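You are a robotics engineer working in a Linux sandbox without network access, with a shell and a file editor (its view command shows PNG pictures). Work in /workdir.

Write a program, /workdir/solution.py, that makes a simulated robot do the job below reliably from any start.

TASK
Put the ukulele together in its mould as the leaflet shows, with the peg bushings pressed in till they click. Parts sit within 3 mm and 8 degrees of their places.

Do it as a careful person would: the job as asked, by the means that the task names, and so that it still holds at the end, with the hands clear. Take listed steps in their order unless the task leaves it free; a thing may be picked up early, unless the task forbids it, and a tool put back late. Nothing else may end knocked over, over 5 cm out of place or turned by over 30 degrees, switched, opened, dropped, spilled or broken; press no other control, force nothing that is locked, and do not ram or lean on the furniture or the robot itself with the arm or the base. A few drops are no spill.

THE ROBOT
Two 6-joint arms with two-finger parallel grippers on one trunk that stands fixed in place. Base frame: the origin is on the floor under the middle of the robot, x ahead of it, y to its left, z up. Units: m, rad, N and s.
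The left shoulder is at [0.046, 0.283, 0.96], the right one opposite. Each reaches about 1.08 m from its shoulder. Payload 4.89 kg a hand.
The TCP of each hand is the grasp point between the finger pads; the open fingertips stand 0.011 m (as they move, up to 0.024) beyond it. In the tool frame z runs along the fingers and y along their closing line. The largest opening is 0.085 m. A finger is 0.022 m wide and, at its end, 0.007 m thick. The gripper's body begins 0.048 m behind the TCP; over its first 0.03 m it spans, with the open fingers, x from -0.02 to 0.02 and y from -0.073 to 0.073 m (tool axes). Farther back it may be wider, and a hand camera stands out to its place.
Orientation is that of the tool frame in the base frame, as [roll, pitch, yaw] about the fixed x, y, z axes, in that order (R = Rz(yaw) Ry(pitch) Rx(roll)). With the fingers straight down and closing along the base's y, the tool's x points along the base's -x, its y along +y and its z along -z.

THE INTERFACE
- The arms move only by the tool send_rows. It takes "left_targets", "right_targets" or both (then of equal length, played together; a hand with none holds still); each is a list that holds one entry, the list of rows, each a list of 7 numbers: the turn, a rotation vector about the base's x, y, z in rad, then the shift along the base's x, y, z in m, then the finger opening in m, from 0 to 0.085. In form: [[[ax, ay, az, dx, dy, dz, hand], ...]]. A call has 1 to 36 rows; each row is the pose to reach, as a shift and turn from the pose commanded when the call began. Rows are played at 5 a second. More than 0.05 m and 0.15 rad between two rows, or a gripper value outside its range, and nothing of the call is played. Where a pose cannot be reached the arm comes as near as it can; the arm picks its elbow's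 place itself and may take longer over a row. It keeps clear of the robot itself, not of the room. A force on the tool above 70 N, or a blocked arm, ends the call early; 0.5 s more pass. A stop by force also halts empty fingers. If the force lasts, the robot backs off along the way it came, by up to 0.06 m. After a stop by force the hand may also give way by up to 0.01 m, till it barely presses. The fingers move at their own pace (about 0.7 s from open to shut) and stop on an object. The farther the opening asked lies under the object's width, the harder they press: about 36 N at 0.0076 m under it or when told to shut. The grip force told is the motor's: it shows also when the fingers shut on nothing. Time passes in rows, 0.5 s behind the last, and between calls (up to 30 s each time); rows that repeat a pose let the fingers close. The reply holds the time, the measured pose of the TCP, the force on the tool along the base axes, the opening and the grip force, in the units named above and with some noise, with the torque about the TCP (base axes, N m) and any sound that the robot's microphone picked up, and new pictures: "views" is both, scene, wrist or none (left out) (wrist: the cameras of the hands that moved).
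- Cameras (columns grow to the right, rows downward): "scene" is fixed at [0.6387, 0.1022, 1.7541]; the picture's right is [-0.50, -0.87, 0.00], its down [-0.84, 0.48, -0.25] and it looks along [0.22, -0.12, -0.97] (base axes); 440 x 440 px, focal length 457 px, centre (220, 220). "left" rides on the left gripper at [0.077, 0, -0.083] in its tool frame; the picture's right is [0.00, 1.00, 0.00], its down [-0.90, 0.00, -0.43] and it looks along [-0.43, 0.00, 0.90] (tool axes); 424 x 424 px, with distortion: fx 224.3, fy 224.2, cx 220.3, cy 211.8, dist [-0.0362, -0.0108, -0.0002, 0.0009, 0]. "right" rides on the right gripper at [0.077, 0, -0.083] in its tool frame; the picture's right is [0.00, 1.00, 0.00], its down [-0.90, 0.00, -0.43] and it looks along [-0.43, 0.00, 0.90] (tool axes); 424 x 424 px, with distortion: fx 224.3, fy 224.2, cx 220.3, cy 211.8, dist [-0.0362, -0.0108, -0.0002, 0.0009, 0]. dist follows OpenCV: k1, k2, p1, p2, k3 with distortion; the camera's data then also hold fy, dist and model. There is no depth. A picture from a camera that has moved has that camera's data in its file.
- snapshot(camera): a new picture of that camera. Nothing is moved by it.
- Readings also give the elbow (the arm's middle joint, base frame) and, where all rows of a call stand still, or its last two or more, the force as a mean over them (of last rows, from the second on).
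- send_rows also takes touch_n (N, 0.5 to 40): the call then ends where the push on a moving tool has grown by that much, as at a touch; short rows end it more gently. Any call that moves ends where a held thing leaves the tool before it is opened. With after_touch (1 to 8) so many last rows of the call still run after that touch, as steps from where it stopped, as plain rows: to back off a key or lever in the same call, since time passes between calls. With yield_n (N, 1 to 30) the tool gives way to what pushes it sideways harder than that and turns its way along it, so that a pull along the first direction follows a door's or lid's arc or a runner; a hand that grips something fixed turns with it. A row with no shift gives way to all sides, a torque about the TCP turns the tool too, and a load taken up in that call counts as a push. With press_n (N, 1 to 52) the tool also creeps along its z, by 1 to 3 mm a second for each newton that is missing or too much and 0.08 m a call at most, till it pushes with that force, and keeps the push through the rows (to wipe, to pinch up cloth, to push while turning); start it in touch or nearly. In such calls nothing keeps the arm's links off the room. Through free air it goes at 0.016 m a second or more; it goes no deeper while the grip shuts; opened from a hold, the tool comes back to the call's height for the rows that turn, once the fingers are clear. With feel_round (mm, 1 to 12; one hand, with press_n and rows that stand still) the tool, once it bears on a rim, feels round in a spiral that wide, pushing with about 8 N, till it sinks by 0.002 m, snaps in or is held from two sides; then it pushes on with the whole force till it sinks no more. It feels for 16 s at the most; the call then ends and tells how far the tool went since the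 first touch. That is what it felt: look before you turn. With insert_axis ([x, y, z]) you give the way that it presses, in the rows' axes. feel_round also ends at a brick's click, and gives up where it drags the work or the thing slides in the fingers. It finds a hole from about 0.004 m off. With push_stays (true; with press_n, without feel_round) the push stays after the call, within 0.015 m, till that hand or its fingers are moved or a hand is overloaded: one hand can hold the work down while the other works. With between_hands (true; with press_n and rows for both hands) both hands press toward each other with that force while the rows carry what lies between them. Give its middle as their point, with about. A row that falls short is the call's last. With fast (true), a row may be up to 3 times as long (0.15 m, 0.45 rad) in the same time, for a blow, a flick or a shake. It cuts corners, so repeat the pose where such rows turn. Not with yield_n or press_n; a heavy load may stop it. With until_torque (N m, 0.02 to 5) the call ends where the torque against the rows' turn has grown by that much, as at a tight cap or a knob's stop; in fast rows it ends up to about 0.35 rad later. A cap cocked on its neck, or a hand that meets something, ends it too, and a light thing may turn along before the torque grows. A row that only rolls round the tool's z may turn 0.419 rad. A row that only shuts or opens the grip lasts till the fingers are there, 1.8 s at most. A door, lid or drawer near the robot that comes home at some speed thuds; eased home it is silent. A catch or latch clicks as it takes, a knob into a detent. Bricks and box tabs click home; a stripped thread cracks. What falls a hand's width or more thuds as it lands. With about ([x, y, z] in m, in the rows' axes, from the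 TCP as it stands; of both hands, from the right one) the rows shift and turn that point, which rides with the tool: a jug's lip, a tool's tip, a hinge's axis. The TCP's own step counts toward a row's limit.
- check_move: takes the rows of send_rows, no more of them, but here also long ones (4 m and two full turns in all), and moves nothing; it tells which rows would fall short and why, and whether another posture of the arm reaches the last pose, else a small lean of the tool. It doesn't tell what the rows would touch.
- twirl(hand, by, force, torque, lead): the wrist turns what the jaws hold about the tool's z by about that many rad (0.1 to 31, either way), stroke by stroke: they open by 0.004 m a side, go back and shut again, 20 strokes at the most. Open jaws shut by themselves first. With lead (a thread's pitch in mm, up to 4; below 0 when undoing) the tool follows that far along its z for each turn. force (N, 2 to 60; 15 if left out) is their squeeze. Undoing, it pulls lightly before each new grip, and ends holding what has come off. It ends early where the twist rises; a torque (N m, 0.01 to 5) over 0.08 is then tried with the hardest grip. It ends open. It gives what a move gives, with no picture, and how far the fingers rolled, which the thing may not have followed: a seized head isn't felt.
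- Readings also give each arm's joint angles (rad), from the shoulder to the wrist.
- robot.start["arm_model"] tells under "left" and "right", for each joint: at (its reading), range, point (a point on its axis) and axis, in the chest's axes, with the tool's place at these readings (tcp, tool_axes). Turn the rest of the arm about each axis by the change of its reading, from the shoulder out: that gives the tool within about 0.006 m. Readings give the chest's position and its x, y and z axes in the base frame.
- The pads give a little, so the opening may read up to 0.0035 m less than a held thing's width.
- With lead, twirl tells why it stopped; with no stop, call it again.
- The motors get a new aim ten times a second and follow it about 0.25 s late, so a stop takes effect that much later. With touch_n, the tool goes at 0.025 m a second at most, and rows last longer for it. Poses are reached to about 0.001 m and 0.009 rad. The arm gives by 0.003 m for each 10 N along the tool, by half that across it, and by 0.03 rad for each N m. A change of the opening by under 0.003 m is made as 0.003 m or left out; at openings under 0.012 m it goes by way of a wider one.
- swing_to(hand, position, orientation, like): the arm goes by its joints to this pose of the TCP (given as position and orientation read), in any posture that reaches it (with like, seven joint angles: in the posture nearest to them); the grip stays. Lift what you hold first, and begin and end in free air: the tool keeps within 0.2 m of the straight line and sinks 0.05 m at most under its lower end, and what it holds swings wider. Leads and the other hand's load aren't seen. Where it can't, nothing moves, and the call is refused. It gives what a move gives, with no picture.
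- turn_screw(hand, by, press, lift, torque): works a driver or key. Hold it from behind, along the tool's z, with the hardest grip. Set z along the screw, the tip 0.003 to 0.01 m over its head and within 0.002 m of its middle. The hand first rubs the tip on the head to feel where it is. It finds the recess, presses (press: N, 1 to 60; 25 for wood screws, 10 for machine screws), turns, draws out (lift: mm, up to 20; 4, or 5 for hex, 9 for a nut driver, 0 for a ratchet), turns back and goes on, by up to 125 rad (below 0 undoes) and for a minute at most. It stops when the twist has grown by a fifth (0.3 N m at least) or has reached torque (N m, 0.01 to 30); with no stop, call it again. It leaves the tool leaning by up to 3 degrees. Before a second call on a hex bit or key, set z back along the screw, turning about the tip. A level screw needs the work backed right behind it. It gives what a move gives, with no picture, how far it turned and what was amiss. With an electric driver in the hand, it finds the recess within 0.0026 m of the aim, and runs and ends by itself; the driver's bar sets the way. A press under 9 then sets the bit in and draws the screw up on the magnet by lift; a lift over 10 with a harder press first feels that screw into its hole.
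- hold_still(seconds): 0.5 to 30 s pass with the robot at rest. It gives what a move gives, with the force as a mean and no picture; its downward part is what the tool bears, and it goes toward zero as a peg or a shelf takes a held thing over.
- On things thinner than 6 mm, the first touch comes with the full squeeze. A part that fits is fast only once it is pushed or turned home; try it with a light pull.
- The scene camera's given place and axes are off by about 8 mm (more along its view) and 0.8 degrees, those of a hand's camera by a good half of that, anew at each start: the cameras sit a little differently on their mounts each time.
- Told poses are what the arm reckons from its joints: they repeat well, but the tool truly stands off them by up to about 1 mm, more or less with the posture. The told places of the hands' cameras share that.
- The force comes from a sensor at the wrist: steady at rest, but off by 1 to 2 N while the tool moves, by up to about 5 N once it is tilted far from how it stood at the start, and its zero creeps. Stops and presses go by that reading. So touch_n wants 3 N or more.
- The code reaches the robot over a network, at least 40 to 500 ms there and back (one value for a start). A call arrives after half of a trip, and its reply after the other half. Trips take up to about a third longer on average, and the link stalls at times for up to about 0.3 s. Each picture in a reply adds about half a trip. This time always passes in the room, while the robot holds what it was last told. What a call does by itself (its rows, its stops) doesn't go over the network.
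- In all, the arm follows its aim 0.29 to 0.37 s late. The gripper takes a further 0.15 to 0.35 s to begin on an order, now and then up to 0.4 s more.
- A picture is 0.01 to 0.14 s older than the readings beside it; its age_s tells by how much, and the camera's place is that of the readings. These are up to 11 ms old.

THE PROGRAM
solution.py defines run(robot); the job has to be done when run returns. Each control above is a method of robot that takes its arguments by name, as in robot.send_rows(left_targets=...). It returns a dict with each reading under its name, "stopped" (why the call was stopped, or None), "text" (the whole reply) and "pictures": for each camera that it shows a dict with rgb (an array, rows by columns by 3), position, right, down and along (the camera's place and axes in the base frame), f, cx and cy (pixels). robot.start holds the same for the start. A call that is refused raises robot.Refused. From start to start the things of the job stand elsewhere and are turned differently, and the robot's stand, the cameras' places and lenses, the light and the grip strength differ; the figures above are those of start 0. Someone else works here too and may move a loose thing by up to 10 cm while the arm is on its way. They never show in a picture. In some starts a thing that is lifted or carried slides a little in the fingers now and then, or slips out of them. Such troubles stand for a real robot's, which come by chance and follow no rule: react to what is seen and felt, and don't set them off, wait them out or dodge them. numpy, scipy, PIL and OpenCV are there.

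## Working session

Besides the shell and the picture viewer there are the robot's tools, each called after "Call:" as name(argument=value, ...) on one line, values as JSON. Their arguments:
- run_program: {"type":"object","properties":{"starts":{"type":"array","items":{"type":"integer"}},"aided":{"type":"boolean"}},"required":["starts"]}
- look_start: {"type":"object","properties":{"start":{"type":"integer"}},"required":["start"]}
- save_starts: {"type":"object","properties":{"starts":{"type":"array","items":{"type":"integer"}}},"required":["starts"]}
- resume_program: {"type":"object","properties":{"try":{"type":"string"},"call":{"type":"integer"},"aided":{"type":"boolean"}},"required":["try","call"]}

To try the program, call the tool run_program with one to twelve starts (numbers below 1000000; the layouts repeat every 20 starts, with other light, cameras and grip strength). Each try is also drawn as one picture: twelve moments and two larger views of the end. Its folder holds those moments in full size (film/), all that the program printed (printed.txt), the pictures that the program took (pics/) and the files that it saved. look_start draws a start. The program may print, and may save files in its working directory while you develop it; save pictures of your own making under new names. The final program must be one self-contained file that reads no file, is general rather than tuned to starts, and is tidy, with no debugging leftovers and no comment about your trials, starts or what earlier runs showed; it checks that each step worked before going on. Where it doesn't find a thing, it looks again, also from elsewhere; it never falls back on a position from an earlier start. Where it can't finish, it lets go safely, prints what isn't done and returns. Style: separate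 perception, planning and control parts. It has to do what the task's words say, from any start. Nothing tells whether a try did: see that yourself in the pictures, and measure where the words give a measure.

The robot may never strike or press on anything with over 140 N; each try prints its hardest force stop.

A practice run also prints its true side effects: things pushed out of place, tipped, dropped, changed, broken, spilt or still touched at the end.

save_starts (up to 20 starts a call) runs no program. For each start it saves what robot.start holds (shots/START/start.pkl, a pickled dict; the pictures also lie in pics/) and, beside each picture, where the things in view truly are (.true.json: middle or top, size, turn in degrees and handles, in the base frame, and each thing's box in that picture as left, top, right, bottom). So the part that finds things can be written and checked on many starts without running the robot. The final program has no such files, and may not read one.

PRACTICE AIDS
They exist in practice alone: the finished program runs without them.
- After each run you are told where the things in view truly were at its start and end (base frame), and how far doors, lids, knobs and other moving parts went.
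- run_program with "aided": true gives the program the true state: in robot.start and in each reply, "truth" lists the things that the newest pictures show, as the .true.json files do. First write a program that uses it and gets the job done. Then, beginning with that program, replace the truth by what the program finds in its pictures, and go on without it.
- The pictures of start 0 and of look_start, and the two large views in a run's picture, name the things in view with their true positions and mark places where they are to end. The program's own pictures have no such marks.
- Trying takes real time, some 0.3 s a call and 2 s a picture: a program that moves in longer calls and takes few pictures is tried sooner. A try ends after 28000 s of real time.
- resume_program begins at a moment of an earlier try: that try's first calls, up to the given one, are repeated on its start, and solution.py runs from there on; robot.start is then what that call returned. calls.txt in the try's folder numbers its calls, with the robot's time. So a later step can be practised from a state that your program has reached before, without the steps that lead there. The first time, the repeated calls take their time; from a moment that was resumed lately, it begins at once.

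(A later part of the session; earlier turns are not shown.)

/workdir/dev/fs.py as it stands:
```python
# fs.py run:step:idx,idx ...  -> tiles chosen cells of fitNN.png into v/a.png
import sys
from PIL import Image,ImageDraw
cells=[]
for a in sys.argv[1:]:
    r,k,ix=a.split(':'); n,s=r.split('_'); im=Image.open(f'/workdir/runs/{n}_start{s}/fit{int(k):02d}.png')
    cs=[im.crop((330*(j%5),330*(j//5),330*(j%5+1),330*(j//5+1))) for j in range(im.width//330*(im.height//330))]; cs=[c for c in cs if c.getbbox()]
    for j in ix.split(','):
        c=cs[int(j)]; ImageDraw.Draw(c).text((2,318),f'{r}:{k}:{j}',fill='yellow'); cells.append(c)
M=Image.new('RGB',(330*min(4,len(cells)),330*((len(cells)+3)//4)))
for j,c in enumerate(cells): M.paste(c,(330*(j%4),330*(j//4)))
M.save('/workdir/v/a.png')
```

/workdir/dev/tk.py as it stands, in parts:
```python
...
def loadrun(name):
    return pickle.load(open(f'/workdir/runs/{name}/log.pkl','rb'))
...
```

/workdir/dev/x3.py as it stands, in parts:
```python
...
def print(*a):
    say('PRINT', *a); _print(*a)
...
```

View /workdir/v/a.png

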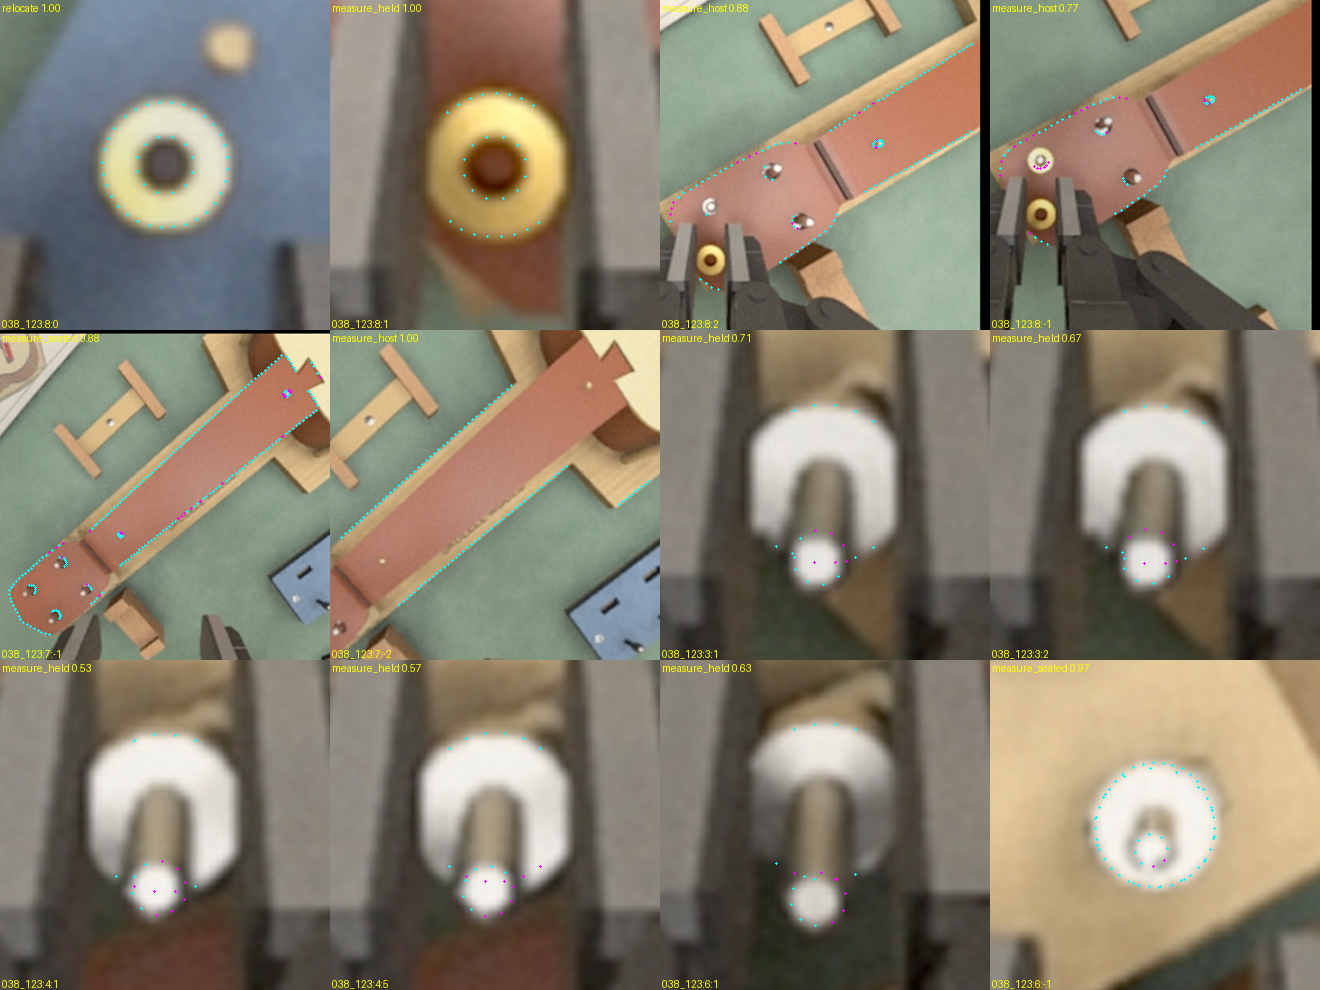

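```bash
cd /workdir/runs; grep -hE 'feel|push|round|lower|STEP|measure_host' 020_start37/trace.txt 021_start37/trace.txt | sed -E 's/ +/ /g' | cut -c1-120 | head -60; grep -n "true\|truly" -r 021_start37/printed.txt | head -3
```

```text
STEP 7 neck call 111 t 0
 feel 4 asked 0.0 went [-0.1 0. -0.1] False F [-0.6 0.2 -1.4] w 0.0536
 measure_host [-0. 0.11 -0.27 0.01 0.06 -0.3 ] sd [1.2 0.16 0.31 2.61 2.61 4.98] m1.00 n20
 feel 3 asked -12.6 went [ 0.3 -0.1 -12.3] False F [-1.1 0.3 -2.6] w 0.0404
 feel 3 asked -13.0 went [ 0.3 -1. -12.8] False F [-1.3 1.1 -2.9] w 0.0404
 feel 4 asked -30.5 went [ 0.1 -0.1 -30.1] False F [-0.8 0.3 -1.1] w 0.0404
 lower True [-0.13 0.46 -0.82]
 measure_host [ 0. 0.06 -0.52 0.66 -0.96 -0.47] sd [1.2 0.13 0.3 2.52 2.25 1.05] m1.00 n106
STEP 8 peg bushing call 129 t 261.0
 feel 4 asked -9.9 went [ -0.3 0.2 -10.3] False F [-0.6 0.5 -1.8] w 0.0192
 measure_host [ 0.79 0.19 0.23 -0.3 -0.01 2.48] sd [0.18 0.1 0.32 2.59 2.54 1.59] m0.82 n84
 feel 3 asked -14.1 went [ 0. 0.7 -14.2] False F [-0.6 -0.2 -2.5] w 0.0128
 lower True [0.24 0.11 7.58]
 feel 3.0 asked -16.0 went [ 0.2 0.1 -12.7] True F [-0.8 0.7 -0.8] w 0.0076
 push (34, 9) went [ 2.5 1.1 -3.9] F [-4.6 1.1 33.5] snap
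 push (1, 9) went [-1.8 -1.2 2.7] F [-0.5 1.1 -0.1] 
 measure_host [ 0.27 0.28 0.23 -0.18 0.21 3.63] sd [0.16 0.11 0.33 2.59 2.56 1.45] m0.80 n87
STEP 9 peg bushing call 154 t 302.5
 feel 4 asked -9.9 went [ 0. -0.3 -9. ] False F [-0.1 0.3 -1.8] w 0.0188
 measure_host [ 0.25 0.67 -0.04 -0. -0.12 -0.79] sd [0.14 0.1 0.28 2.57 2.53 1.02] m0.83 n115
 feel 3 asked -14.1 went [ -0.5 0.1 -14.6] False F [-1. -0.2 -2.3] w 0.0124
 lower True [-0.2 -0.12 7.61]
 feel 3.0 asked -16.0 went [ 0.2 -0.2 -13.2] True F [-1.3 0.2 -1.1] w 0.0072
 push (34, 9) went [ 0.4 0.5 -2.6] F [-7.5 1.9 34.4] snap
 push (1, 9) went [ 0.1 -0.5 0.8] F [-1.4 2.2 0.7] 
 measure_host [ 0.66 1.4 0.01 -0.06 0.46 -6.9 ] sd [0.13 0.09 0.28 2.57 2.54 1.04] m0.87 n114
STEP 10 peg bushing call 177 t 342.2
STEP 10 peg bushing call 177 t 0
 feel 4 asked -9.9 went [-0.2 0. -9.5] False F [-0.3 0.3 -1.3] w 0.0188
 measure_host [-0.11 0.14 0.11 -0.12 0.12 2.93] sd [0.15 0.08 0.31 2.59 2.53 1.28] m0.86 n80
 feel 3 asked -14.1 went [ -0.1 0. -14. ] False F [-0.6 0.1 -1.7] w 0.0128
 lower True [0.4 0.15 7.85]
 feel 3.0 asked -16.0 went [ 0. -0.1 -8.6] True F [0.3 0.6 0.2] w 0.0072
 round (2,) went [-3. -0.7 -5.5] F [-0.9 2.3 5.1] dt 17.3
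 push (34, 9) went [ 1.6 0.6 -2.7] F [-0.6 2.9 33.3] snap
 push (1, 9) went [-1.7 -0.2 2. ] F [0.9 2.8 1.7] 
 measure_host [ 0.63 -0.58 -0. -0.06 0.3 5.24] sd [0.18 0.08 0.31 2.59 2.57 1.23] m0.79 n77
STEP 11 peg bushing call 202 t 401.3
 feel 4 asked -9.9 went [ 0.1 0.1 -9.3] False F [-0.4 0.6 -2.4] w 0.0188
 measure_host [ 0.88 -0.57 -0.43 -0.12 2.26 3.93] sd [0.14 0.07 0.23 2.58 2.19 0.71] m0.89 n141
 feel 3 asked -14.1 went [ -0.3 0.3 -14.4] False F [-0.2 0.2 -1.9] w 0.0124
 lower True [-0.09 0.22 8.3 ]
 feel 3.0 asked -16.0 went [ 0.6 0. -13.1] True F [-0.2 0.3 -0.6] w 0.0072
 push (34, 9) went [-0.3 0.4 -1.9] F [-7.5 2.4 35. ] snap
 push (1, 9) went [ 0.1 -0.5 0.4] F [-0.1 0.2 1.1] 
 measure_host [-0.94 0.74 -0.52 -0.15 2.17 -2.06] sd [0.15 0.07 0.24 2.58 2.13 0.71] m0.92 n143
STEP 12 fretboard call 221 t 437.1
 feel 4 asked 0.0 went [0.1 0.1 0.2] False F [-0.3 0.3 -1.4] w 0.0524
 measure_host [0. 0. 0. 0. 0. 0.] sd [1.2 1.2 0.6 2.62 2.62 5.24] m0.00 n0
 feel 4 asked -8.5 went [ 0. 0.4 -4. ] True F [-0.3 1.1 -1.8] w 0.0404
 lower False [-1.07 -0.59 3.67]
 measure_host [0. 0. 0. 0. 0. 0.] sd [1.2 1.2 0.6 2.62 2.62 5.24] m0.00 n0
 feel 4 asked -8.5 went [ 0.2 -0.2 -2.8] True F [-0.6 0.3 -1.8] w 0.0404
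 lower False [-0.15 -0.5 4.22]
 measure_host [0. 0. 0. 0. 0. 0.] sd [1.2 1.2 0.6 2.62 2.62 5.24] m0.00 n0
 feel 4 asked -8.5 went [ 0. 0.3 -2.4] True F [-0.4 0.5 -1.9] w 0.0404
 lower False [-0.88 -0.6 3.63]
```

```bash
cd /workdir/dev; cat > c7.py <<'E'
from tk import *
start,log=loadrun('038_start123')
for i,(m,kw,r) in enumerate(log):
    if m=='snapshot' and 225<i<500:
        T=[t for t in r.get('truth',[]) if t['centre'][0]>.92 and ('peg' in t['name'] or 'neck' in t['name'])]
        if i in (228,229,232,233,242) or i%7==0 or 240<i<285: print(i,[(t['name'][-4:],*np.round(np.array(t['centre'])*1e3,1),t['tilt'],t['yaw']) for t in T if 'bush' in t['name'] or 'neck' in t['name']], [np.round(np.array(t['centre'])*1e3,1).tolist()+[t['tilt']] for t in T if 'tuning' in t['name']][:2])
print(T[0] if T else '')
E
python c7.py 2>&1 | sed 's/np.float64//g' | cut -c1-260
```

```text
229 [] [[975.0, 256.0, 791.0, 0], [945.0, 256.0, 791.0, 0]]
242 [('neck', (960.0), (134.0), (783.0), 0, -90.0)] [[975.0, 256.0, 791.0, 0], [945.0, 256.0, 791.0, 0]]
244 [('neck', (960.0), (134.0), (783.0), 0, -90.0)] [[975.0, 256.0, 791.0, 0], [945.0, 256.0, 791.0, 0]]
249 [('neck', (960.0), (134.0), (783.0), 0, -90.0), ('hing', (955.0), (268.0), (824.0), 3, -67.0)] [[975.0, 256.0, 791.0, 0], [945.0, 256.0, 791.0, 0]]
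263 [('neck', (960.0), (134.0), (783.0), 0, -90.0), ('hing', (975.0), (256.0), (804.0), 0, -22.0)] [[975.0, 256.0, 791.0, 0], [945.0, 256.0, 791.0, 0]]
265 [('neck', (960.0), (134.0), (783.0), 0, -90.0), ('hing', (975.0), (256.0), (804.0), 0, -22.0)] [[975.0, 256.0, 791.0, 0], [945.0, 256.0, 791.0, 0]]
267 [('neck', (960.0), (134.0), (783.0), 0, -90.0)] [[975.0, 256.0, 791.0, 0], [945.0, 256.0, 791.0, 0]]
269 [('neck', (960.0), (134.0), (783.0), 0, -90.0), ('hing', (975.0), (256.0), (804.0), 0, -22.0)] [[975.0, 256.0, 791.0, 0], [945.0, 256.0, 791.0, 0]]
271 [('neck', (960.0), (134.0), (783.0), 0, -90.0), ('hing', (975.0), (256.0), (804.0), 0, -22.0)] [[975.0, 256.0, 791.0, 0], [945.0, 256.0, 791.0, 0]]
273 [('neck', (960.0), (134.0), (783.0), 0, -90.0)] [[975.0, 256.0, 791.0, 0], [945.0, 256.0, 791.0, 0]]
275 [('neck', (960.0), (134.0), (783.0), 0, -90.0)] [[975.0, 256.0, 791.0, 0], [945.0, 256.0, 791.0, 0]]
277 [('neck', (960.0), (134.0), (783.0), 0, -90.0)] [[975.0, 256.0, 791.0, 0], [945.0, 256.0, 791.0, 0]]
279 [('neck', (960.0), (134.0), (783.0), 0, -90.0)] [[975.0, 256.0, 791.0, 0], [945.0, 256.0, 791.0, 0]]
284 [('neck', (960.0), (134.0), (783.0), 0, -90.0), ('hing', (975.0), (256.0), (804.0), 0, -22.0), ('hing', (955.0), (268.0), (824.0), 3, -66.0)] [[975.0, 256.0, 791.0, 0], [945.0, 256.0, 791.0, 0]]
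294 [('neck', (960.0), (133.0), (783.0), 0, -90.0), ('hing', (975.0), (256.0), (804.0), 0, -22.0), ('hing', (955.0), (268.0), (823.0), 3, -66.0)] [[975.0, 256.0, 791.0, 0], [945.0, 256.0, 791.0, 0]]
322 [('neck', (960.0), (136.0), (783.0), 0, -90.0), ('hing', (975.0), (258.0), (804.0), 0, -19.0)] [[975.0, 257.0, 791.0, 1], [945.0, 220.0, 791.0, 0]]
336 [('neck', (960.0), (136.0), (783.0), 0, -90.0)] []
357 [('neck', (960.0), (135.0), (783.0), 0, -90.0), ('hing', (974.0), (258.0), (804.0), 0, -19.0)] [[975.0, 257.0, 791.0, 0], [945.0, 220.0, 791.0, 0]]
385 [('neck', (960.0), (136.0), (783.0), 0, -90.0), ('hing', (975.0), (258.0), (804.0), 1, -18.0)] [[975.0, 257.0, 791.0, 1], [945.0, 220.0, 791.0, 0]]
448 [('neck', (960.0), (136.0), (783.0), 0, -90.0), ('hing', (975.0), (258.0), (804.0), 1, -19.0)] [[975.0, 257.0, 791.0, 1], [945.0, 220.0, 791.0, 0]]
{'name': 'ukulele neck', 'centre': [0.96, 0.136, 0.783], 'size': [0.301, 0.057, 0.056], 'yaw': -90.0, 'tilt': 0, 'foot_top_z': [0.754, 0.811]}
```

```bash
cd /workdir/dev; sed -E 's/ +/ /g' ../runs/038_start123/trace.txt | cut -c1-170 | awk '/STEP 12/{p=1} p{print}' | grep -vE 'fingers|settle' | head -90; cd ..; python dev/fs.py 038_123:12:0,1,2,3,4,5,-1,-2
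```

```text
STEP 12 fretboard call 773 t 1854.3
 plan left fretboard [ 699. -129.2 754.3] yaw-96.8 up[-0. -0. 1.] | A [0 0] w41 lean42 az-97 | A [0 0] w41 lean42 az-90 call 773
 relocate [ 0.22 0.06 0.14 -0.1 1.09 1.75] m0.91 a1.00 n343
 feel 4 asked -0.0 went [0. 0. 0.1] False F [-3.1 -0.9 0.3] w 0.054
 ! stopped in row 8 (left hand): the held thing left the tool; the commanded pose is now the measured one
 look_for [ 704.24 -125.07 852.09] ['fretboard [ 710.5 -130.3 754.3] yaw-111.2 up[-0. 0. 1.]']
 plan left fretboard [ 710.5 -130.3 754.3] yaw-111.2 up[-0. 0. 1.] | A [0 0] w41 lean42 az-111 | A [0 0] w41 lean42 az-90 call 789
 relocate [ 0.14 0.11 -0.15 0.06 -0.02 1.93] m0.45 a0.53 n343
PRINT fretboard: the fretboard has moved
 look_for [ 710.47 -130.32 754.35] ['fretboard [ 710.2 -129.8 754.1] yaw-111.3 up[-0. 0. 1.]']
 plan left fretboard [ 710.2 -129.8 754.1] yaw-111.3 up[-0. 0. 1.] | A [0 0] w41 lean42 az-111 | A [0 0] w41 lean42 az-90 call 801
 relocate [ 0.29 0.5 0.21 0.05 -0.5 3.12] m0.46 a0.45 n343
PRINT fretboard: the fretboard has moved
 look_for [ 710.19 -129.82 754.07] ['fretboard [ 710.5 -129.7 754.3] yaw-111.3 up[-0. 0. 1.]']
 plan left fretboard [ 710.5 -129.7 754.3] yaw-111.3 up[-0. 0. 1.] | A [0 0] w41 lean42 az-111 | A [0 0] w41 lean42 az-90 call 813
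 relocate [ 0.55 0.3 0.14 0.09 -0.02 4.08] m0.47 a0.55 n343
PRINT fretboard: the fretboard has moved
 look_for [ 710.46 -129.72 754.33] ['fretboard [ 710.3 -129.9 754.2] yaw-111.3 up[-0. 0. 1.]']
 plan left fretboard [ 710.3 -129.9 754.2] yaw-111.3 up[-0. 0. 1.] | A [0 0] w41 lean42 az-111 | A [0 0] w41 lean42 az-90 call 825
 relocate [ 0.14 0.27 0.15 0.06 -0.23 2.86] m0.48 a0.50 n343
PRINT fretboard: the fretboard has moved
PRINT TROUBLE 12 the fretboard could not be put in
STEP 13 bridge call 832 t 1972.5
 plan right bridge [684.4 58.9 744.1] yaw-14.6 up[ 0. -0. 1.] | A [0 0] w24 lean26 az75 | A [0 0] w24 lean26 az0 call 832
 relocate [ 0.2 0.63 0. -0.06 -0.03 1.61] m0.99 a0.99 n165
 feel 4 asked -11.6 went [ 0.4 0.1 -11.4] False F [-0.9 0.3 1.1] w 0.0331
 measure_held [ 0.86 -0. -0.59 -0.87 6.94 -6.54] m0.89 a0.94 n133
 sight moved [0.33 0.17 0.06] [ 0.11 -0.42 -0.37] ('truth', [0.7, -0.6, -0.1], 0, 1)
 measure_host [-0.08 0.22 0.43 0.5 -1.01 -2.19] m0.97 a0.98 n152
 feel 4 asked -8.5 went [ 0.1 -0.2 -2.2] True F [-0.9 1.3 0.7] w 0.024
 push (8.0, 8) went [ 0.1 0.1 -0.1] F [-1.4 1. 7.9] 
 ! the right tool went since the first touch: [-0.0013, 0.0001, -0.0051] stopped in row 2 (right hand): it sank and bears again, or is held from two sides; the commanded 
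 round (1,) went [-1.3 0.2 -4.9] F [-0.6 1.6 1.7] dt 4.0
 push (8.0, 5) went [-0.1 0. 0. ] F [-1.5 1.1 8.3] 
 push (1, 9) went [0.1 0. 0. ] F [-0.2 1.2 0.2] 
 lower True [-0.04 -1.19 -0.6 ]
 measure_host [ 0.2 -0.05 0.39 0.38 -0.4 -2.09] m0.96 a0.97 n159
 measure_seated [-0.05 0.34 -0.76 -0.33 -0.2 0.71] m0.92 a0.94 n165
STEP 14 nut call 851 t 2023.0
 plan left nut [ 777.2 -114.8 755.5] yaw0.0 up[-0. 0. 1.] | A [0 0] w4 lean26 az-90 | A [0 0] w4 lean26 az-0 call 851
 relocate [-0.08 0.09 0.05 0.01 -0. -1.32] m1.00 a1.00 n42
 feel 4 asked -10.2 went [ 0.1 -0.2 -9.2] False F [-2. -0.2 0.1] w 0.0139
 measure_held [-0.46 0. -0.03 0.01 0.01 -0.01] m0.60 a1.00 n5
 sight moved [ 0.48 -0.08 0.13] [ 0.06 -0.1 -0.07] ('truth', [0.3, 0.2, -0.6], 1, 0)
 measure_host [ 0.14 -0.26 -0.78 -0.05 0.61 4.87] m0.78 a0.85 n189
 feel 4 asked -9.0 went [-0.4 0.1 -6.8] True F [-0.4 -2.5 0.9] w 0.0048
 lower True [0.12 0.43 0.37]
 measure_host [ 0.43 0.02 -0.63 -0.03 1.61 3.73] m0.81 a0.81 n175
 measure_seated [0.59 0.56 0.18 0.02 0.01 2.82] m1.00 a1.00 n42
STEP 15 saddle call 872 t 2064.6
 plan right saddle [ 776.6 -199.7 756.9] yaw0.0 up[-0. 0. 1.] | A [0 0] w3 lean26 az-90 | A [0 0] w3 lean26 az-0 call 872
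 relocate [-0.05 0.12 -0.12 -0. -0. -3.52] m1.00 a1.00 n88
 feel 4 asked -11.3 went [ 0.4 0. -12. ] False F [-0.4 0.1 -0.2] w 0.012
 measure_held [ 0.57 0.19 -0.04 -0.18 1.36 -0.78] m0.88 a0.90 n48
 sight moved [0.53 0.04 0.48] [ 0.03 -0.16 0.04] ('truth', [0.3, -0.2, -0.7], 2, 0)
 measure_host [-0.27 0.18 -0.49 -0.2 0.11 2.46] m0.95 a1.00 n161
 feel 4 asked -9.0 went [ 0.1 0.5 -1.5] True F [-0.6 1. 0.2] w 0.0029
 push (8.0, 8) went [-0.2 -0.1 -2.1] F [-1.4 0.7 7.3] 
 ! the right tool went since the first touch: [-0.0001, -0.0005, -0.0008]
 round (1,) went [ 0. -0.3 -0.7] F [0.9 1.3 7.4] dt 16.9
 push (8.0, 5) went [-0.3 -0.1 0. ] F [0.8 1.6 8.6] 
 push (1, 9) went [-0.2 -0.1 -0.1] F [-0.5 1.1 1.9] 
 lower False [-0.16 0.81 3.12]
 measure_held [-0.59 -0.03 -0.01 -0.71 -0.58 1.43] m0.83 a1.00 n47
 sight moved [ 1.57 -0.23 0.27] [0.08 0.02 0.1 ] ('truth', [-0.4, -0.3, 0.6], 5, 0)
 measure_host [ 0.1 0.07 -0.45 -0.08 0.04 -1.33] m0.93 a0.93 n161
 feel 4 asked -9.0 went [ 0.2 0.2 -4.5] True F [0. 0.9 0.3] w 0.0029
 push (8.0, 8) went [ 0.1 0.1 -0.1] F [-1.1 0.6 7.3] 
 ! the right tool went since the first touch: [0.0013, 0.0002, -0.0032]
 round (2,) went [ 1.2 0.1 -3. ] F [-4.4 -2.9 7.3] dt 16.9
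 push (8.0, 5) went [ 0.1 -0.2 0. ] F [-4.5 -2.3 7.2] 
 push (1, 9) went [0.1 0.1 0.1] F [-2.3 -1.8 -0.1] 
 lower True [ 0.07 -1.54 0.07]
 measure_host [ 0.68 1.15 -0.46 -0.28 0.22 1.3 ] m0.94 a0.93 n87
 measure_seated [ 0.3 0.26 0.14 0.01 -4.3 0.4 ] m0.97 a0.70 n88
STEP 16 bridge pin call 906 t 2160.9
 plan right bridge pin [776.8 60. 759.1] yaw-0.0 up[-0. 0. 1.] | A [0 0] w7 lean26 az0 | A [0 0] w7 lean26 az-45 call 906
 relocate [ 0.23 0.33 0.04 -0. -0. 0. ] m0.82 a0.89 n28
 feel 4 asked -11.8 went [ 0.1 0. -12. ] False F [-0.3 1.3 0.1] w 0.0168
 measure_held [ 1.05 -0.24 0.03 -2.83 -3.4 0.03] m0.73 a0.86 n15
 sight moved [0.3 0.59 0.45] [ 0.28 -0.11 0.02] ('truth', [-0.3, -0.4, -0.5], 1, 0)
 measure_host [ 0.29 0.77 -0.25 -0.01 0.01 -0.56] m0.94 a0.95 n64
 feel 3 asked -16.8 went [ -0.2 -0.2 -17.1] False F [-0.3 1.1 0. ] w 0.0076
 lower True [-0.13 -0.05 8.24]
 measure_host [ 0.34 0.94 -0.15 -0.05 -0.03 1.79] m0.89 a0.94 n38
 measure_seated [ 0.12 0.39 0.01 -0.16 -0.03 0. ] m0.57 a0.64 n28
STEP 17 bridge pin call 919 t 2184.6
 plan right bridge pin [777. -41.5 758.9] yaw0.5 up[0. 0. 1.] | A [0 0] w7 lean42 az-15 | A [0 0] w7 lean42 az-60 call 919
 relocate [ 0.75 -0.78 0.03 0. -0. 0. ] m0.81 a0.80 n26
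 feel 4 asked -13.5 went [ 0.1 0. -14.1] False F [-0.2 1. 0.2] w 0.0168
```

View /workdir/v/a.png

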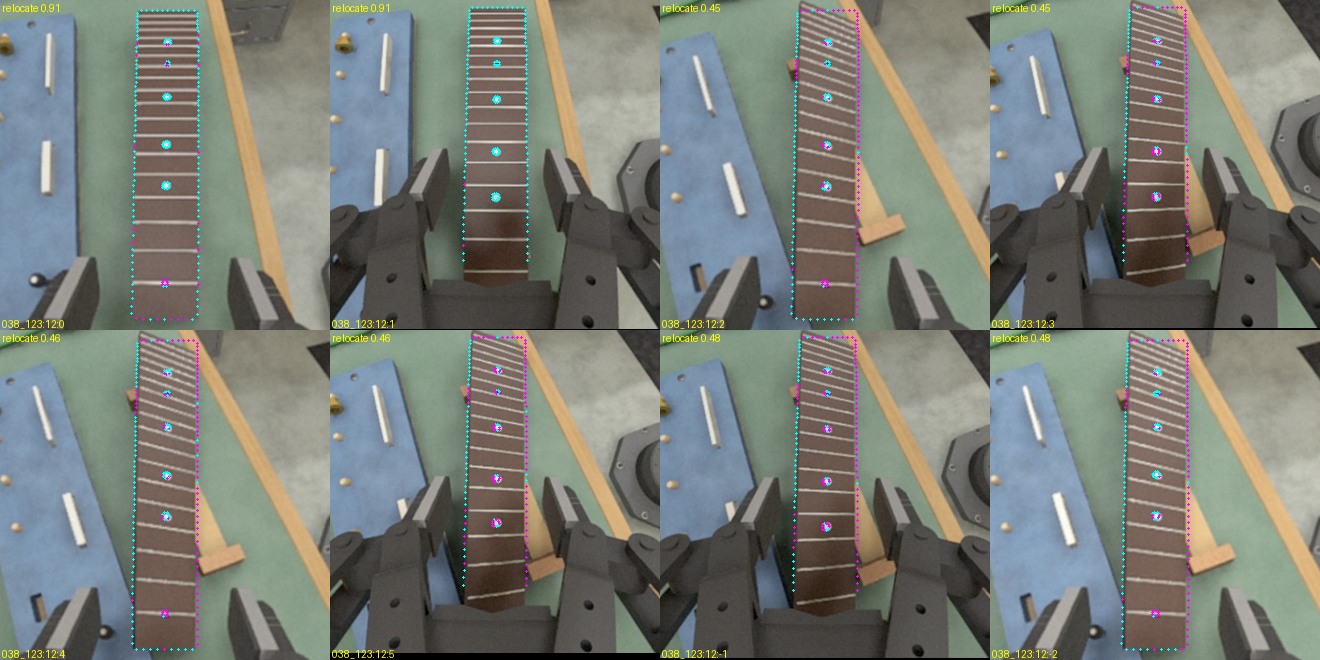

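```bash
cd /workdir/dev/src; cat c_edges.py f_picture.py g_search.py
```

```text
# ======================================================================================
# Drawings of the gripper and the kit
# ======================================================================================

@dataclass
class Edges:
    """Sample points on the outlines that a part shows, in the part's own frame."""
    point: np.ndarray
    tangent: np.ndarray
    outward: np.ndarray
    tint: np.ndarray

    @staticmethod
    def join(parts):
        return Edges(*(np.concatenate([getattr(e, name) for e in parts])
                       for name in ("point", "tangent", "outward", "tint")))

    def only(self, chosen):
        return Edges(self.point[chosen], self.tangent[chosen], self.outward[chosen],
                     self.tint[chosen])


# How the inside of an outline differs from its outside, as weights on log red, green, blue.
LIGHTER = np.array([0.35, 0.45, 0.2])
DARKER = -LIGHTER
REDDER = np.array([1.0, -1.0, 0.0])
WARMER = np.array([0.7, 0.0, -0.7])
PALER = 0.6 * (LIGHTER + WARMER)
EITHER = np.zeros(3)


class Outline:
    """A level line through corners (mm), with the inside on its left.

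    With a depth it is the top of a wall. Where that wall faces the camera, 'facing' says
    whether its "top" edge, its "foot" or "none" of them is to be matched.
    """

    def __init__(self, corners, z, tint, closed=True, depth=0.0, facing="top", pitch=2.0,
                 margin=0.8):
        corners = np.asarray(corners, float)
        ends = np.roll(corners, -1, 0)
        points, tangents = [], []
        for a, b in list(zip(corners, ends))[:None if closed else -1]:
            length = np.linalg.norm(b - a)
            count = max(1, round((length - 2 * margin) / pitch))
            at = margin + (np.arange(count) + 0.5) / count * (length - 2 * margin)
            points.append(a + np.outer(at / length, b - a))
            tangents.append(np.tile(unit(b - a), (count, 1)))
        points, tangents = np.concatenate(points), np.concatenate(tangents)
        tangents = np.c_[tangents, np.zeros(len(points))]
        self.edges = Edges(np.c_[points, np.full(len(points), z)] * MM, tangents,
                           np.cross(tangents, Z), np.tile(tint, (len(points), 1)))
        self.depth, self.facing = depth * MM, facing

    def __call__(self, eye):
        e = self.edges
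        if self.facing == "top":
            return e
        faces = np.sum((eye - e.point) * e.outward, 1) > 0
        if self.facing == "none":
            return e.only(~faces)
        return Edges(e.point - np.outer(faces, Z * self.depth), e.tangent, e.outward, e.tint)


def ring(x, y, diameter, z, tint, count=14, **wall):
    angles = np.arange(count) * 2 * np.pi / count
    radius = diameter / 2 / np.cos(np.pi / count)
    corners = np.c_[x + radius * np.cos(angles), y + radius * np.sin(angles)]
    return Outline(corners, z, tint, pitch=99, margin=0, **wall)


def box(x, y, length, width, z, tint, **wall):
    corners = np.array([(-1, -1), (1, -1), (1, 1), (-1, 1)]) * (length / 2, width / 2) + (x, y)
    return Outline(corners, z, tint, **wall)


def both_sides(corners, z, tint, **wall):
    """An open line on the side of negative y, and its mirror image."""
    corners = np.asarray(corners, float)
    return [Outline(c, z, tint, closed=False, **wall) for c in (corners, corners[::-1] * (1, -1))]


def curve(knots, inset=0.0, count=90):
    """A smooth line through the knots, moved to its left by inset."""
    knots = np.asarray(knots, float)
    marks = np.r_[0, np.cumsum(np.linalg.norm(np.diff(knots, axis=0), axis=1))]
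    spline, at = CubicSpline(marks, knots), np.linspace(0, marks[-1], count)
    return spline(at) + inset * unit(spline(at, 1))[:, ::-1] * (-1, 1)


class Shape:
    """The outlines by which a part is recognised."""

    def __init__(self, *outlines):
        self.outlines = outlines

    def __call__(self, eye):
        return Edges.join([outline(eye) for outline in self.outlines])

    def above(self, level):
        """What shows of a part that is sunk in up to this level (mm)."""
        return Shape(*[outline.above(level * MM) if isinstance(outline, Silhouette) else outline
                       for outline in self.outlines])

    def on_any_ground(self, eye):
        """The same edges, whichever side of them is the lighter."""
        edges = self(eye)
        return Edges(edges.point, edges.tangent, edges.outward, 0 * edges.tint)


def line(a, b, outward, tint, count=8):
    """A straight edge from a to b (mm) that is always in view."""
    points = np.linspace(a, b, count) * MM
    edges = Edges(points, *(np.tile(v, (count, 1)) for v in (unit(np.subtract(b, a)), outward, tint)))
    return lambda eye: edges


def prism(corners, low, high):
    """The corner points of an upright convex piece."""
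    return np.array([(x, y, z) for z in (low, high) for x, y in corners]) * MM


def block(x, y, length, width, low, high):
    return prism(np.array([(-1, -1), (1, -1), (1, 1), (-1, 1)]) * (length / 2, width / 2) + (x, y), low, high)


def turned(*profile, x=0.0, y=0.0):
    """The points of a convex piece with round sections, each given as (diameter, z)."""
    angles = np.arange(24) * np.pi / 12
    return np.array([(x + d / 2 * np.cos(a), y + d / 2 * np.sin(a), z) for d, z in profile for a in angles]) * MM


class Silhouette:
    """The outer outline of convex pieces, as seen from any side."""

    def __init__(self, pieces, tint, pitch=1.2):
        self.pieces, self.tint, self.pitch = pieces, tint, pitch * MM

    def above(self, level):
        pieces = [np.maximum(piece, (-1, -1, level)) for piece in self.pieces if piece[:, 2].max() > level]
        return Silhouette(pieces, self.tint, self.pitch / MM)

    def __call__(self, eye):
        ahead = unit(np.concatenate(self.pieces).mean(0) - eye)
        across = np.linalg.svd(ahead[None])[2][1:]
        across[1] = np.cross(ahead, across[0])

        def flat(points):
            return np.float32(1e3 * (points - eye) @ across.T / ((points - eye) @ ahead)[:, None])

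        rims = [piece[cv2.convexHull(flat(piece), returnPoints=False)[:, 0]] for piece in self.pieces]
        found = []
        for rim in rims:
            steps = np.roll(rim, -1, 0) - rim
            seen = np.linalg.norm(np.cross(steps, ahead), axis=1) + 1e-9
            marks = np.r_[0, np.cumsum(seen)]
            at = np.arange(self.pitch / 2, marks[-1], self.pitch)
            side = np.searchsorted(marks, at) - 1
            points = rim[side] + steps[side] * ((at - marks[side]) / seen[side])[:, None]
            edges = Edges(points, unit(steps[side]), unit(np.cross(steps[side], points - eye)),
                          np.tile(self.tint, (len(at), 1)))
            others = [flat(other) for other in rims if other is not rim]
            found.append(edges.only(np.array([
                all(cv2.pointPolygonTest(other, tuple(map(float, p)), True) < -4 for other in others)
                for p in flat(points)], bool)))
        return Edges.join(found)


# ======================================================================================
# Perception
# ======================================================================================

EDGE_NOISE = 0.5


def told_pose(data):
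    axes = np.transpose([data["right"], data["down"], data["along"]])
    return Pose(data["position"], Rotation.from_matrix(axes).as_matrix())


class Picture:
    """A picture with its lens and the pose of its camera (x right, y down, z ahead)."""

    def __init__(self, data, camera, tool=None, opening=None):
        self.camera, self.tool, self.opening = camera, tool, opening
        self.rgb = np.asarray(data["rgb"], np.float32)
        self.log = np.log(cv2.GaussianBlur(self.rgb, (0, 0), 0.6) + 12)
        self.focal = np.array([data["f"], data.get("fy", data["f"])])
        self.centre = np.array([data["cx"], data["cy"]]) - 0.5
        self.distortion = np.array(data.get("dist", np.zeros(5)), float)
        self.clear = np.ones(self.rgb.shape[:2], np.uint8)

    def pixels(self, points):
        """Where points, given in the camera's frame, show in the picture."""
        depth = np.maximum(points[..., 2], 5 * MM)
        x, y = points[..., 0] / depth, points[..., 1] / depth
        k1, k2, p1, p2, k3 = self.distortion
        r = np.minimum(x * x + y * y, 3.0)
        gain = 1 + r * (k1 + r * (k2 + r * k3))
        bent = np.stack([x * gain + 2 * p1 * x * y + p2 * (r + 2 * x * x),
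                         y * gain + p1 * (r + 2 * y * y) + 2 * p2 * x * y], -1)
        return bent * self.focal + self.centre

    def aim(self, mount):
        """Places the camera of a hand's picture on its mount, and hides the hand."""
        self.camera = self.tool @ mount
        self.clear[:] = 1
        self.hide(self.tool, hand_pieces(self.opening))

    def uncovered(self):
        """A copy in which nothing is hidden."""
        other = copy(self)
        other.clear = np.ones_like(self.clear)
        return other

    def project(self, points):
        return self.pixels(self.camera.inv(points))

    def hide(self, pose, pieces, margin=2):
        """Notes that these pieces cover what lies behind them."""
        placed = self.camera.inv @ pose
        for piece in pieces:
            points = placed(piece)
            points = points[points[:, 2] > 0.01]
            if len(points) > 2:
                outline = cv2.convexHull(np.int32(np.rint(self.pixels(points))))
                cv2.fillConvexPoly(self.clear, outline, 0)
                cv2.polylines(self.clear, [outline], True, 0, 2 * margin + 1)

    def sample(self, image, pixels, how=cv2.INTER_LINEAR):
        grid = np.asarray(pixels, np.float32).reshape(len(pixels), -1, 2)
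        values = cv2.remap(image, grid, None, how)
        return values.reshape(pixels.shape[:-1] + image.shape[2:])

    def shows(self, pixels):
        size = np.array(self.clear.shape[::-1])
        inside = np.all((pixels > 4) & (pixels < size - 5), -1)
        return inside & (self.sample(self.clear, pixels, cv2.INTER_NEAREST) > 0)

    def view_of(self, point):
        """How well a point shows: 0 if not at all, more from near and from above."""
        sight = self.camera.p - point
        return float(self.shows(self.project(point[None]))[0] * unit(sight)[2] ** 2 / np.linalg.norm(sight))

    def normals(self, edges, placed):
        """The pixels of the edges of a part (placed in the camera's frame) and their normals."""
        at = self.pixels(placed(edges.point))
        along = self.pixels(placed(edges.point + edges.tangent * 0.2 * MM)) - at
        out = self.pixels(placed(edges.point + edges.outward * 0.2 * MM)) - at
        normal = unit(along[:, ::-1] * (1, -1))
        return at, normal * np.where(np.sum(normal * out, 1) < 0, -1, 1)[:, None]

    def find_edges(self, at, normal, tint, span):
        """Looks along each normal for a step of the right tint.

        Returns how far out each step lies, in pixels, and a weight that is 0 where none is.
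        """
        offsets = np.arange(-span - 1.5, span + 1.6, 0.5)
        line = at[:, None] + offsets[None, :, None] * normal[:, None]
        side = normal[:, None, ::-1] * (0.7, -0.7)
        colour = sum(self.sample(self.rgb, line + k * side, cv2.INTER_CUBIC) for k in (-1, 0, 1)) / 3
        log = np.log(np.maximum(colour, 0) + 12)
        change = log[:, :-4] - log[:, 4:]
        right_way = np.einsum("nkc,nc->nk", change, tint)
        right_way += ~tint.any(1)[:, None] * np.abs(change).mean(2)
        slope = np.linalg.norm(colour[:, :-4] + colour[:, 1:-3] - colour[:, 3:-1] - colour[:, 4:], axis=2)
        offsets = offsets[2:-2]
        peak = (slope[:, 1:-1] >= slope[:, :-2]) & (slope[:, 1:-1] > slope[:, 2:])
        merit = np.sqrt(np.maximum(right_way[:, 1:-1], 0)) * peak
        merit *= np.exp(-0.5 * (offsets[1:-1] / (0.8 * span)) ** 2)
        best = np.argmax(merit, 1) + 1
        rows = np.arange(len(at))
        low, mid, high = (slope[rows, best + k] for k in (-1, 0, 1))
        between = 0.25 * (low - high) / np.minimum(low - 2 * mid + high, -1e-6)
        weight = np.clip((right_way[rows, best] - 0.04) / 0.12, 0, 1) * peak[rows, best - 1]
        return offsets[best] + np.clip(between, -0.25, 0.25), weight


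@dataclass
class Fit:
    """What a fit found: its values, the share of edges matched and how sure the values are."""
    values: np.ndarray
    match: float
    seen: int
    spread: np.ndarray


def fit_edges(views, prior, spans=(5, 3, 2, 1.5, 1.5), start=None):
    """Finds the values that lay model edges on the edges in pictures.

    Each view is (picture, shape, place), where place(values) is the pose of the shape in
    that camera's frame. The values are expected near 0, give or take 'prior'.
    """
    prior = np.asarray(prior, float)
    values = np.zeros(len(prior)) if start is None else np.array(start, float)
    free = np.flatnonzero(prior > 0)
    spread = prior.copy()
    for span in spans:
        slopes, offsets, weights = [np.zeros((0, len(free)))], [np.zeros(0)], [np.zeros(0)]
        for picture, shape, place in views:
            placed = place(values)
            edges = shape(placed.inv.p)
            edges = edges.only(picture.shows(picture.pixels(placed(edges.point))))
            if not len(edges.point):
                continue
            at, normal = picture.normals(edges, placed)
            offset, weight = picture.find_edges(at, normal, edges.tint, span)
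            steps = np.eye(len(prior))[free] * 1e-5
            moved = [picture.pixels(place(values + step)(edges.point)) - at for step in steps]
            slopes.append(np.einsum("pnk,nk->np", np.reshape(moved, (-1, len(at), 2)), normal) / 1e-5)
            offsets.append(offset)
            weights.append(weight)
        slope, offset, weight = map(np.concatenate, (slopes, offsets, weights))
        step = np.zeros(len(free))
        for softness in (1.0, 0.5, 0.3, 0.25, 0.25):
            miss = offset - slope @ step
            trust = weight / (1 + (miss / (softness * span)) ** 2) ** 2 / EDGE_NOISE ** 2
            normal_matrix = slope.T @ (slope * trust[:, None]) + np.diag(prior[free] ** -2)
            step = np.linalg.solve(normal_matrix,
                                   slope.T @ (trust * offset) - values[free] / prior[free] ** 2)
        values[free] += step
        spread[free] = np.sqrt(np.diag(np.linalg.inv(normal_matrix)))
    matched = (np.abs(offset - slope @ step) < 0.8) & (weight > 0.2)
    return Fit(values, float(matched.sum() / max(len(matched), 1)), len(matched), spread)


def refit(shape, pose, pivot, pictures, prior, spans=(4, 2.5, 1.5, 1.5), start=None):
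    """Moves the pose about the pivot's axes till the shape lies on its edges in the pictures."""
    local = pivot.inv @ pose
    views = [(picture, shape, lambda twist, eye=picture.camera.inv: eye @ pivot.nudged(twist) @ local)
             for picture in pictures]
    fit = fit_edges(views, prior, spans, start)
    return pivot.nudged(fit.values) @ local, fit


def sureness(across, up, tilt, yaw):
    """A prior for refit, from millimetres and degrees."""
    return np.array([across * MM, across * MM, up * MM, tilt * DEG, tilt * DEG, yaw * DEG])


class Chart:
    """The edges of some pictures, laid onto level planes over a rectangle of the bench."""

    def __init__(self, pictures, low, high, grain):
        self.pictures, self.low, self.grain = pictures, np.array(low[:2]), grain
        xs, ys = (np.arange(a, b, grain) for a, b in zip(low[:2], high[:2]))
        self.cells = np.stack(np.meshgrid(xs, ys), -1)
        self.planes, self.slopes = {}, {}

    def plane(self, level):
        """Each picture's log colours on this plane, with how well it sees each cell."""
        if level not in self.planes:
            coarse = np.dstack([self.cells[::4, ::4], np.full(self.cells[::4, ::4].shape[:2], level)])
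            self.planes[level] = []
            for picture in self.pictures:
                sight = picture.camera.p - coarse
                maps = np.dstack([picture.project(coarse), unit(sight)[..., 2] ** 4]).astype(np.float32)
                maps = cv2.warpAffine(maps, np.array([[4.0, 0, 0], [0, 4, 0]]), self.cells.shape[1::-1],
                                      borderMode=cv2.BORDER_REPLICATE)
                weight = picture.shows(maps[..., :2]) * maps[..., 2]
                if weight.any():
                    blur = 0.4 * self.grain * picture.focal[0] / abs(sight[0, 0, 2])
                    colours = picture.sample(cv2.GaussianBlur(picture.log, (0, 0), blur), maps[..., :2])
                    self.planes[level].append((colours, weight))
        return self.planes[level]

    def slope(self, level, tint):
        """The direction in which the tint falls off on this plane, of length near 1 at an edge."""
        if (level, tint) not in self.slopes:
            total, weights = np.zeros((2, *self.cells.shape[:2]), np.float32), 0.02
            for colours, weight in self.plane(level):
                grey = colours @ np.float32(tint)
                fall = np.array([cv2.Sobel(grey, cv2.CV_32F, *way, scale=-1 / 8) for way in ((1, 0), (0, 1))])
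                total += fall * (weight / (np.hypot(*fall) + 0.025))
                weights = weights + weight
            self.slopes[level, tint] = total / weights
        return self.slopes[level, tint]


def balanced(edges):
    """A choice of the edges, with shares such that a part's ends count as much as its sides."""
    main = np.linalg.eigh(edges.outward.T @ edges.outward)[1][:, 2]
    is_side = np.abs(edges.outward @ main) > 0.7
    groups = [np.flatnonzero(member) for member in (is_side, ~is_side)]
    groups = [group[::len(group) // 40 + 1] for group in groups]
    return edges.only(np.concatenate(groups)), np.concatenate([np.full(len(group), 0.5 / max(len(group), 1)) for group in groups])


def search(pictures, kind, stances, low, high, count=1, yaws=None):
    """The likeliest poses of a part whose middle lies between two corners, with their scores.

    A stance is a pose of the part with its middle over the origin; it is tried at the given
    yaws, else at all.
    """
    grain = kind.grain * MM
    pad = int(kind.radius / grain) + 2
    chart = Chart(pictures, np.subtract(low, pad * grain), np.add(high, pad * grain), grain)
    rows, columns = np.array(chart.cells.shape[:2]) - 2 * pad
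    best, choice, tried = np.full((rows, columns), -1, np.float32), np.zeros((rows, columns), int), []
    for stance in stances:
        edges = kind.shape(stance.inv(stance.p * Z + Z))
        edges, shares = balanced(edges.only(edges.tint.any(1)))
        points, normals = stance(edges.point), unit(edges.outward @ stance.R.T * (1, 1, 0)) * shares[:, None]
        slopes = [chart.slope(round(z / 0.003) * 0.003, tuple(tint)) for z, tint in zip(points[:, 2], edges.tint)]
        arm = np.hypot(*points[:, :2].T).max()
        span = 2 * np.pi / (kind.turns or 1) if stance.tilt < 0.1 else 2 * np.pi
        every = np.arange(0, span, 1.4 * grain / arm) if arm > 0.008 else [0.0]
        for yaw in every if yaws is None else yaws:
            spin = Pose.level((0, 0, 0), yaw)
            score = np.zeros((rows, columns), np.float32)
            for (i, j, _), normal, slope in zip(np.rint(spin(points) / grain).astype(int) + pad, spin(normals), slopes):
                for axis in (0, 1):
                    cv2.scaleAdd(slope[axis, j:j + rows, i:i + columns], normal[axis], score, score)
            choice[score > best] = len(tried)
            np.maximum(best, score, out=best)
            tried.append(spin @ stance)
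    found = []
    for _ in range(count):
        row, column = np.unravel_index(best.argmax(), best.shape)
        place = chart.cells[row + pad, column + pad]
        found.append((float(best[row, column]), tried[choice[row, column]].shifted(np.r_[place, 0])))
        cv2.circle(best, (int(column), int(row)), int(min(kind.radius, 0.009) / grain) + 1, -1, -1)
    return found


def standing(kind, height, R=np.eye(3)):
    """The stance of a part that is turned by R and rests at this height."""
    return Pose(np.r_[-(R @ kind.middle)[:2], height - (kind.corners @ R[2]).min()], R)


def pivot_of(kind, pose):
    """Level axes at the part's middle."""
    return Pose.level(pose(kind.middle), bearing(pose.R[:, 1]) - np.pi / 2)


def find_mould(scene):
    """The pose of the mould, roughly, from the scene camera's picture."""
    eye, along = scene.camera.p, scene.camera.R[:, 2]
    found = []
    for height in np.arange(0.55, 0.96, 0.05):
        middle = eye + along * (height - eye[2]) / along[2]
        found += search([scene], HOLLOW, [standing(HOLLOW, height)], middle - 0.4, middle + 0.4)
    pose = max(found, key=lambda entry: entry[0])[1]
    ray = unit(pose(HOLLOW.middle) - eye)
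    tries = [pose.shifted(ray * step) for step in np.arange(-0.06, 0.061, 0.02)]
    fits = [refit(MOULD.shape, start, pivot_of(HOLLOW, start), [scene], sureness(15, 20, 0, 3), (3, 2, 1.5, 1))
            for start in tries]
    return max(fits, key=lambda entry: entry[1].match)
```

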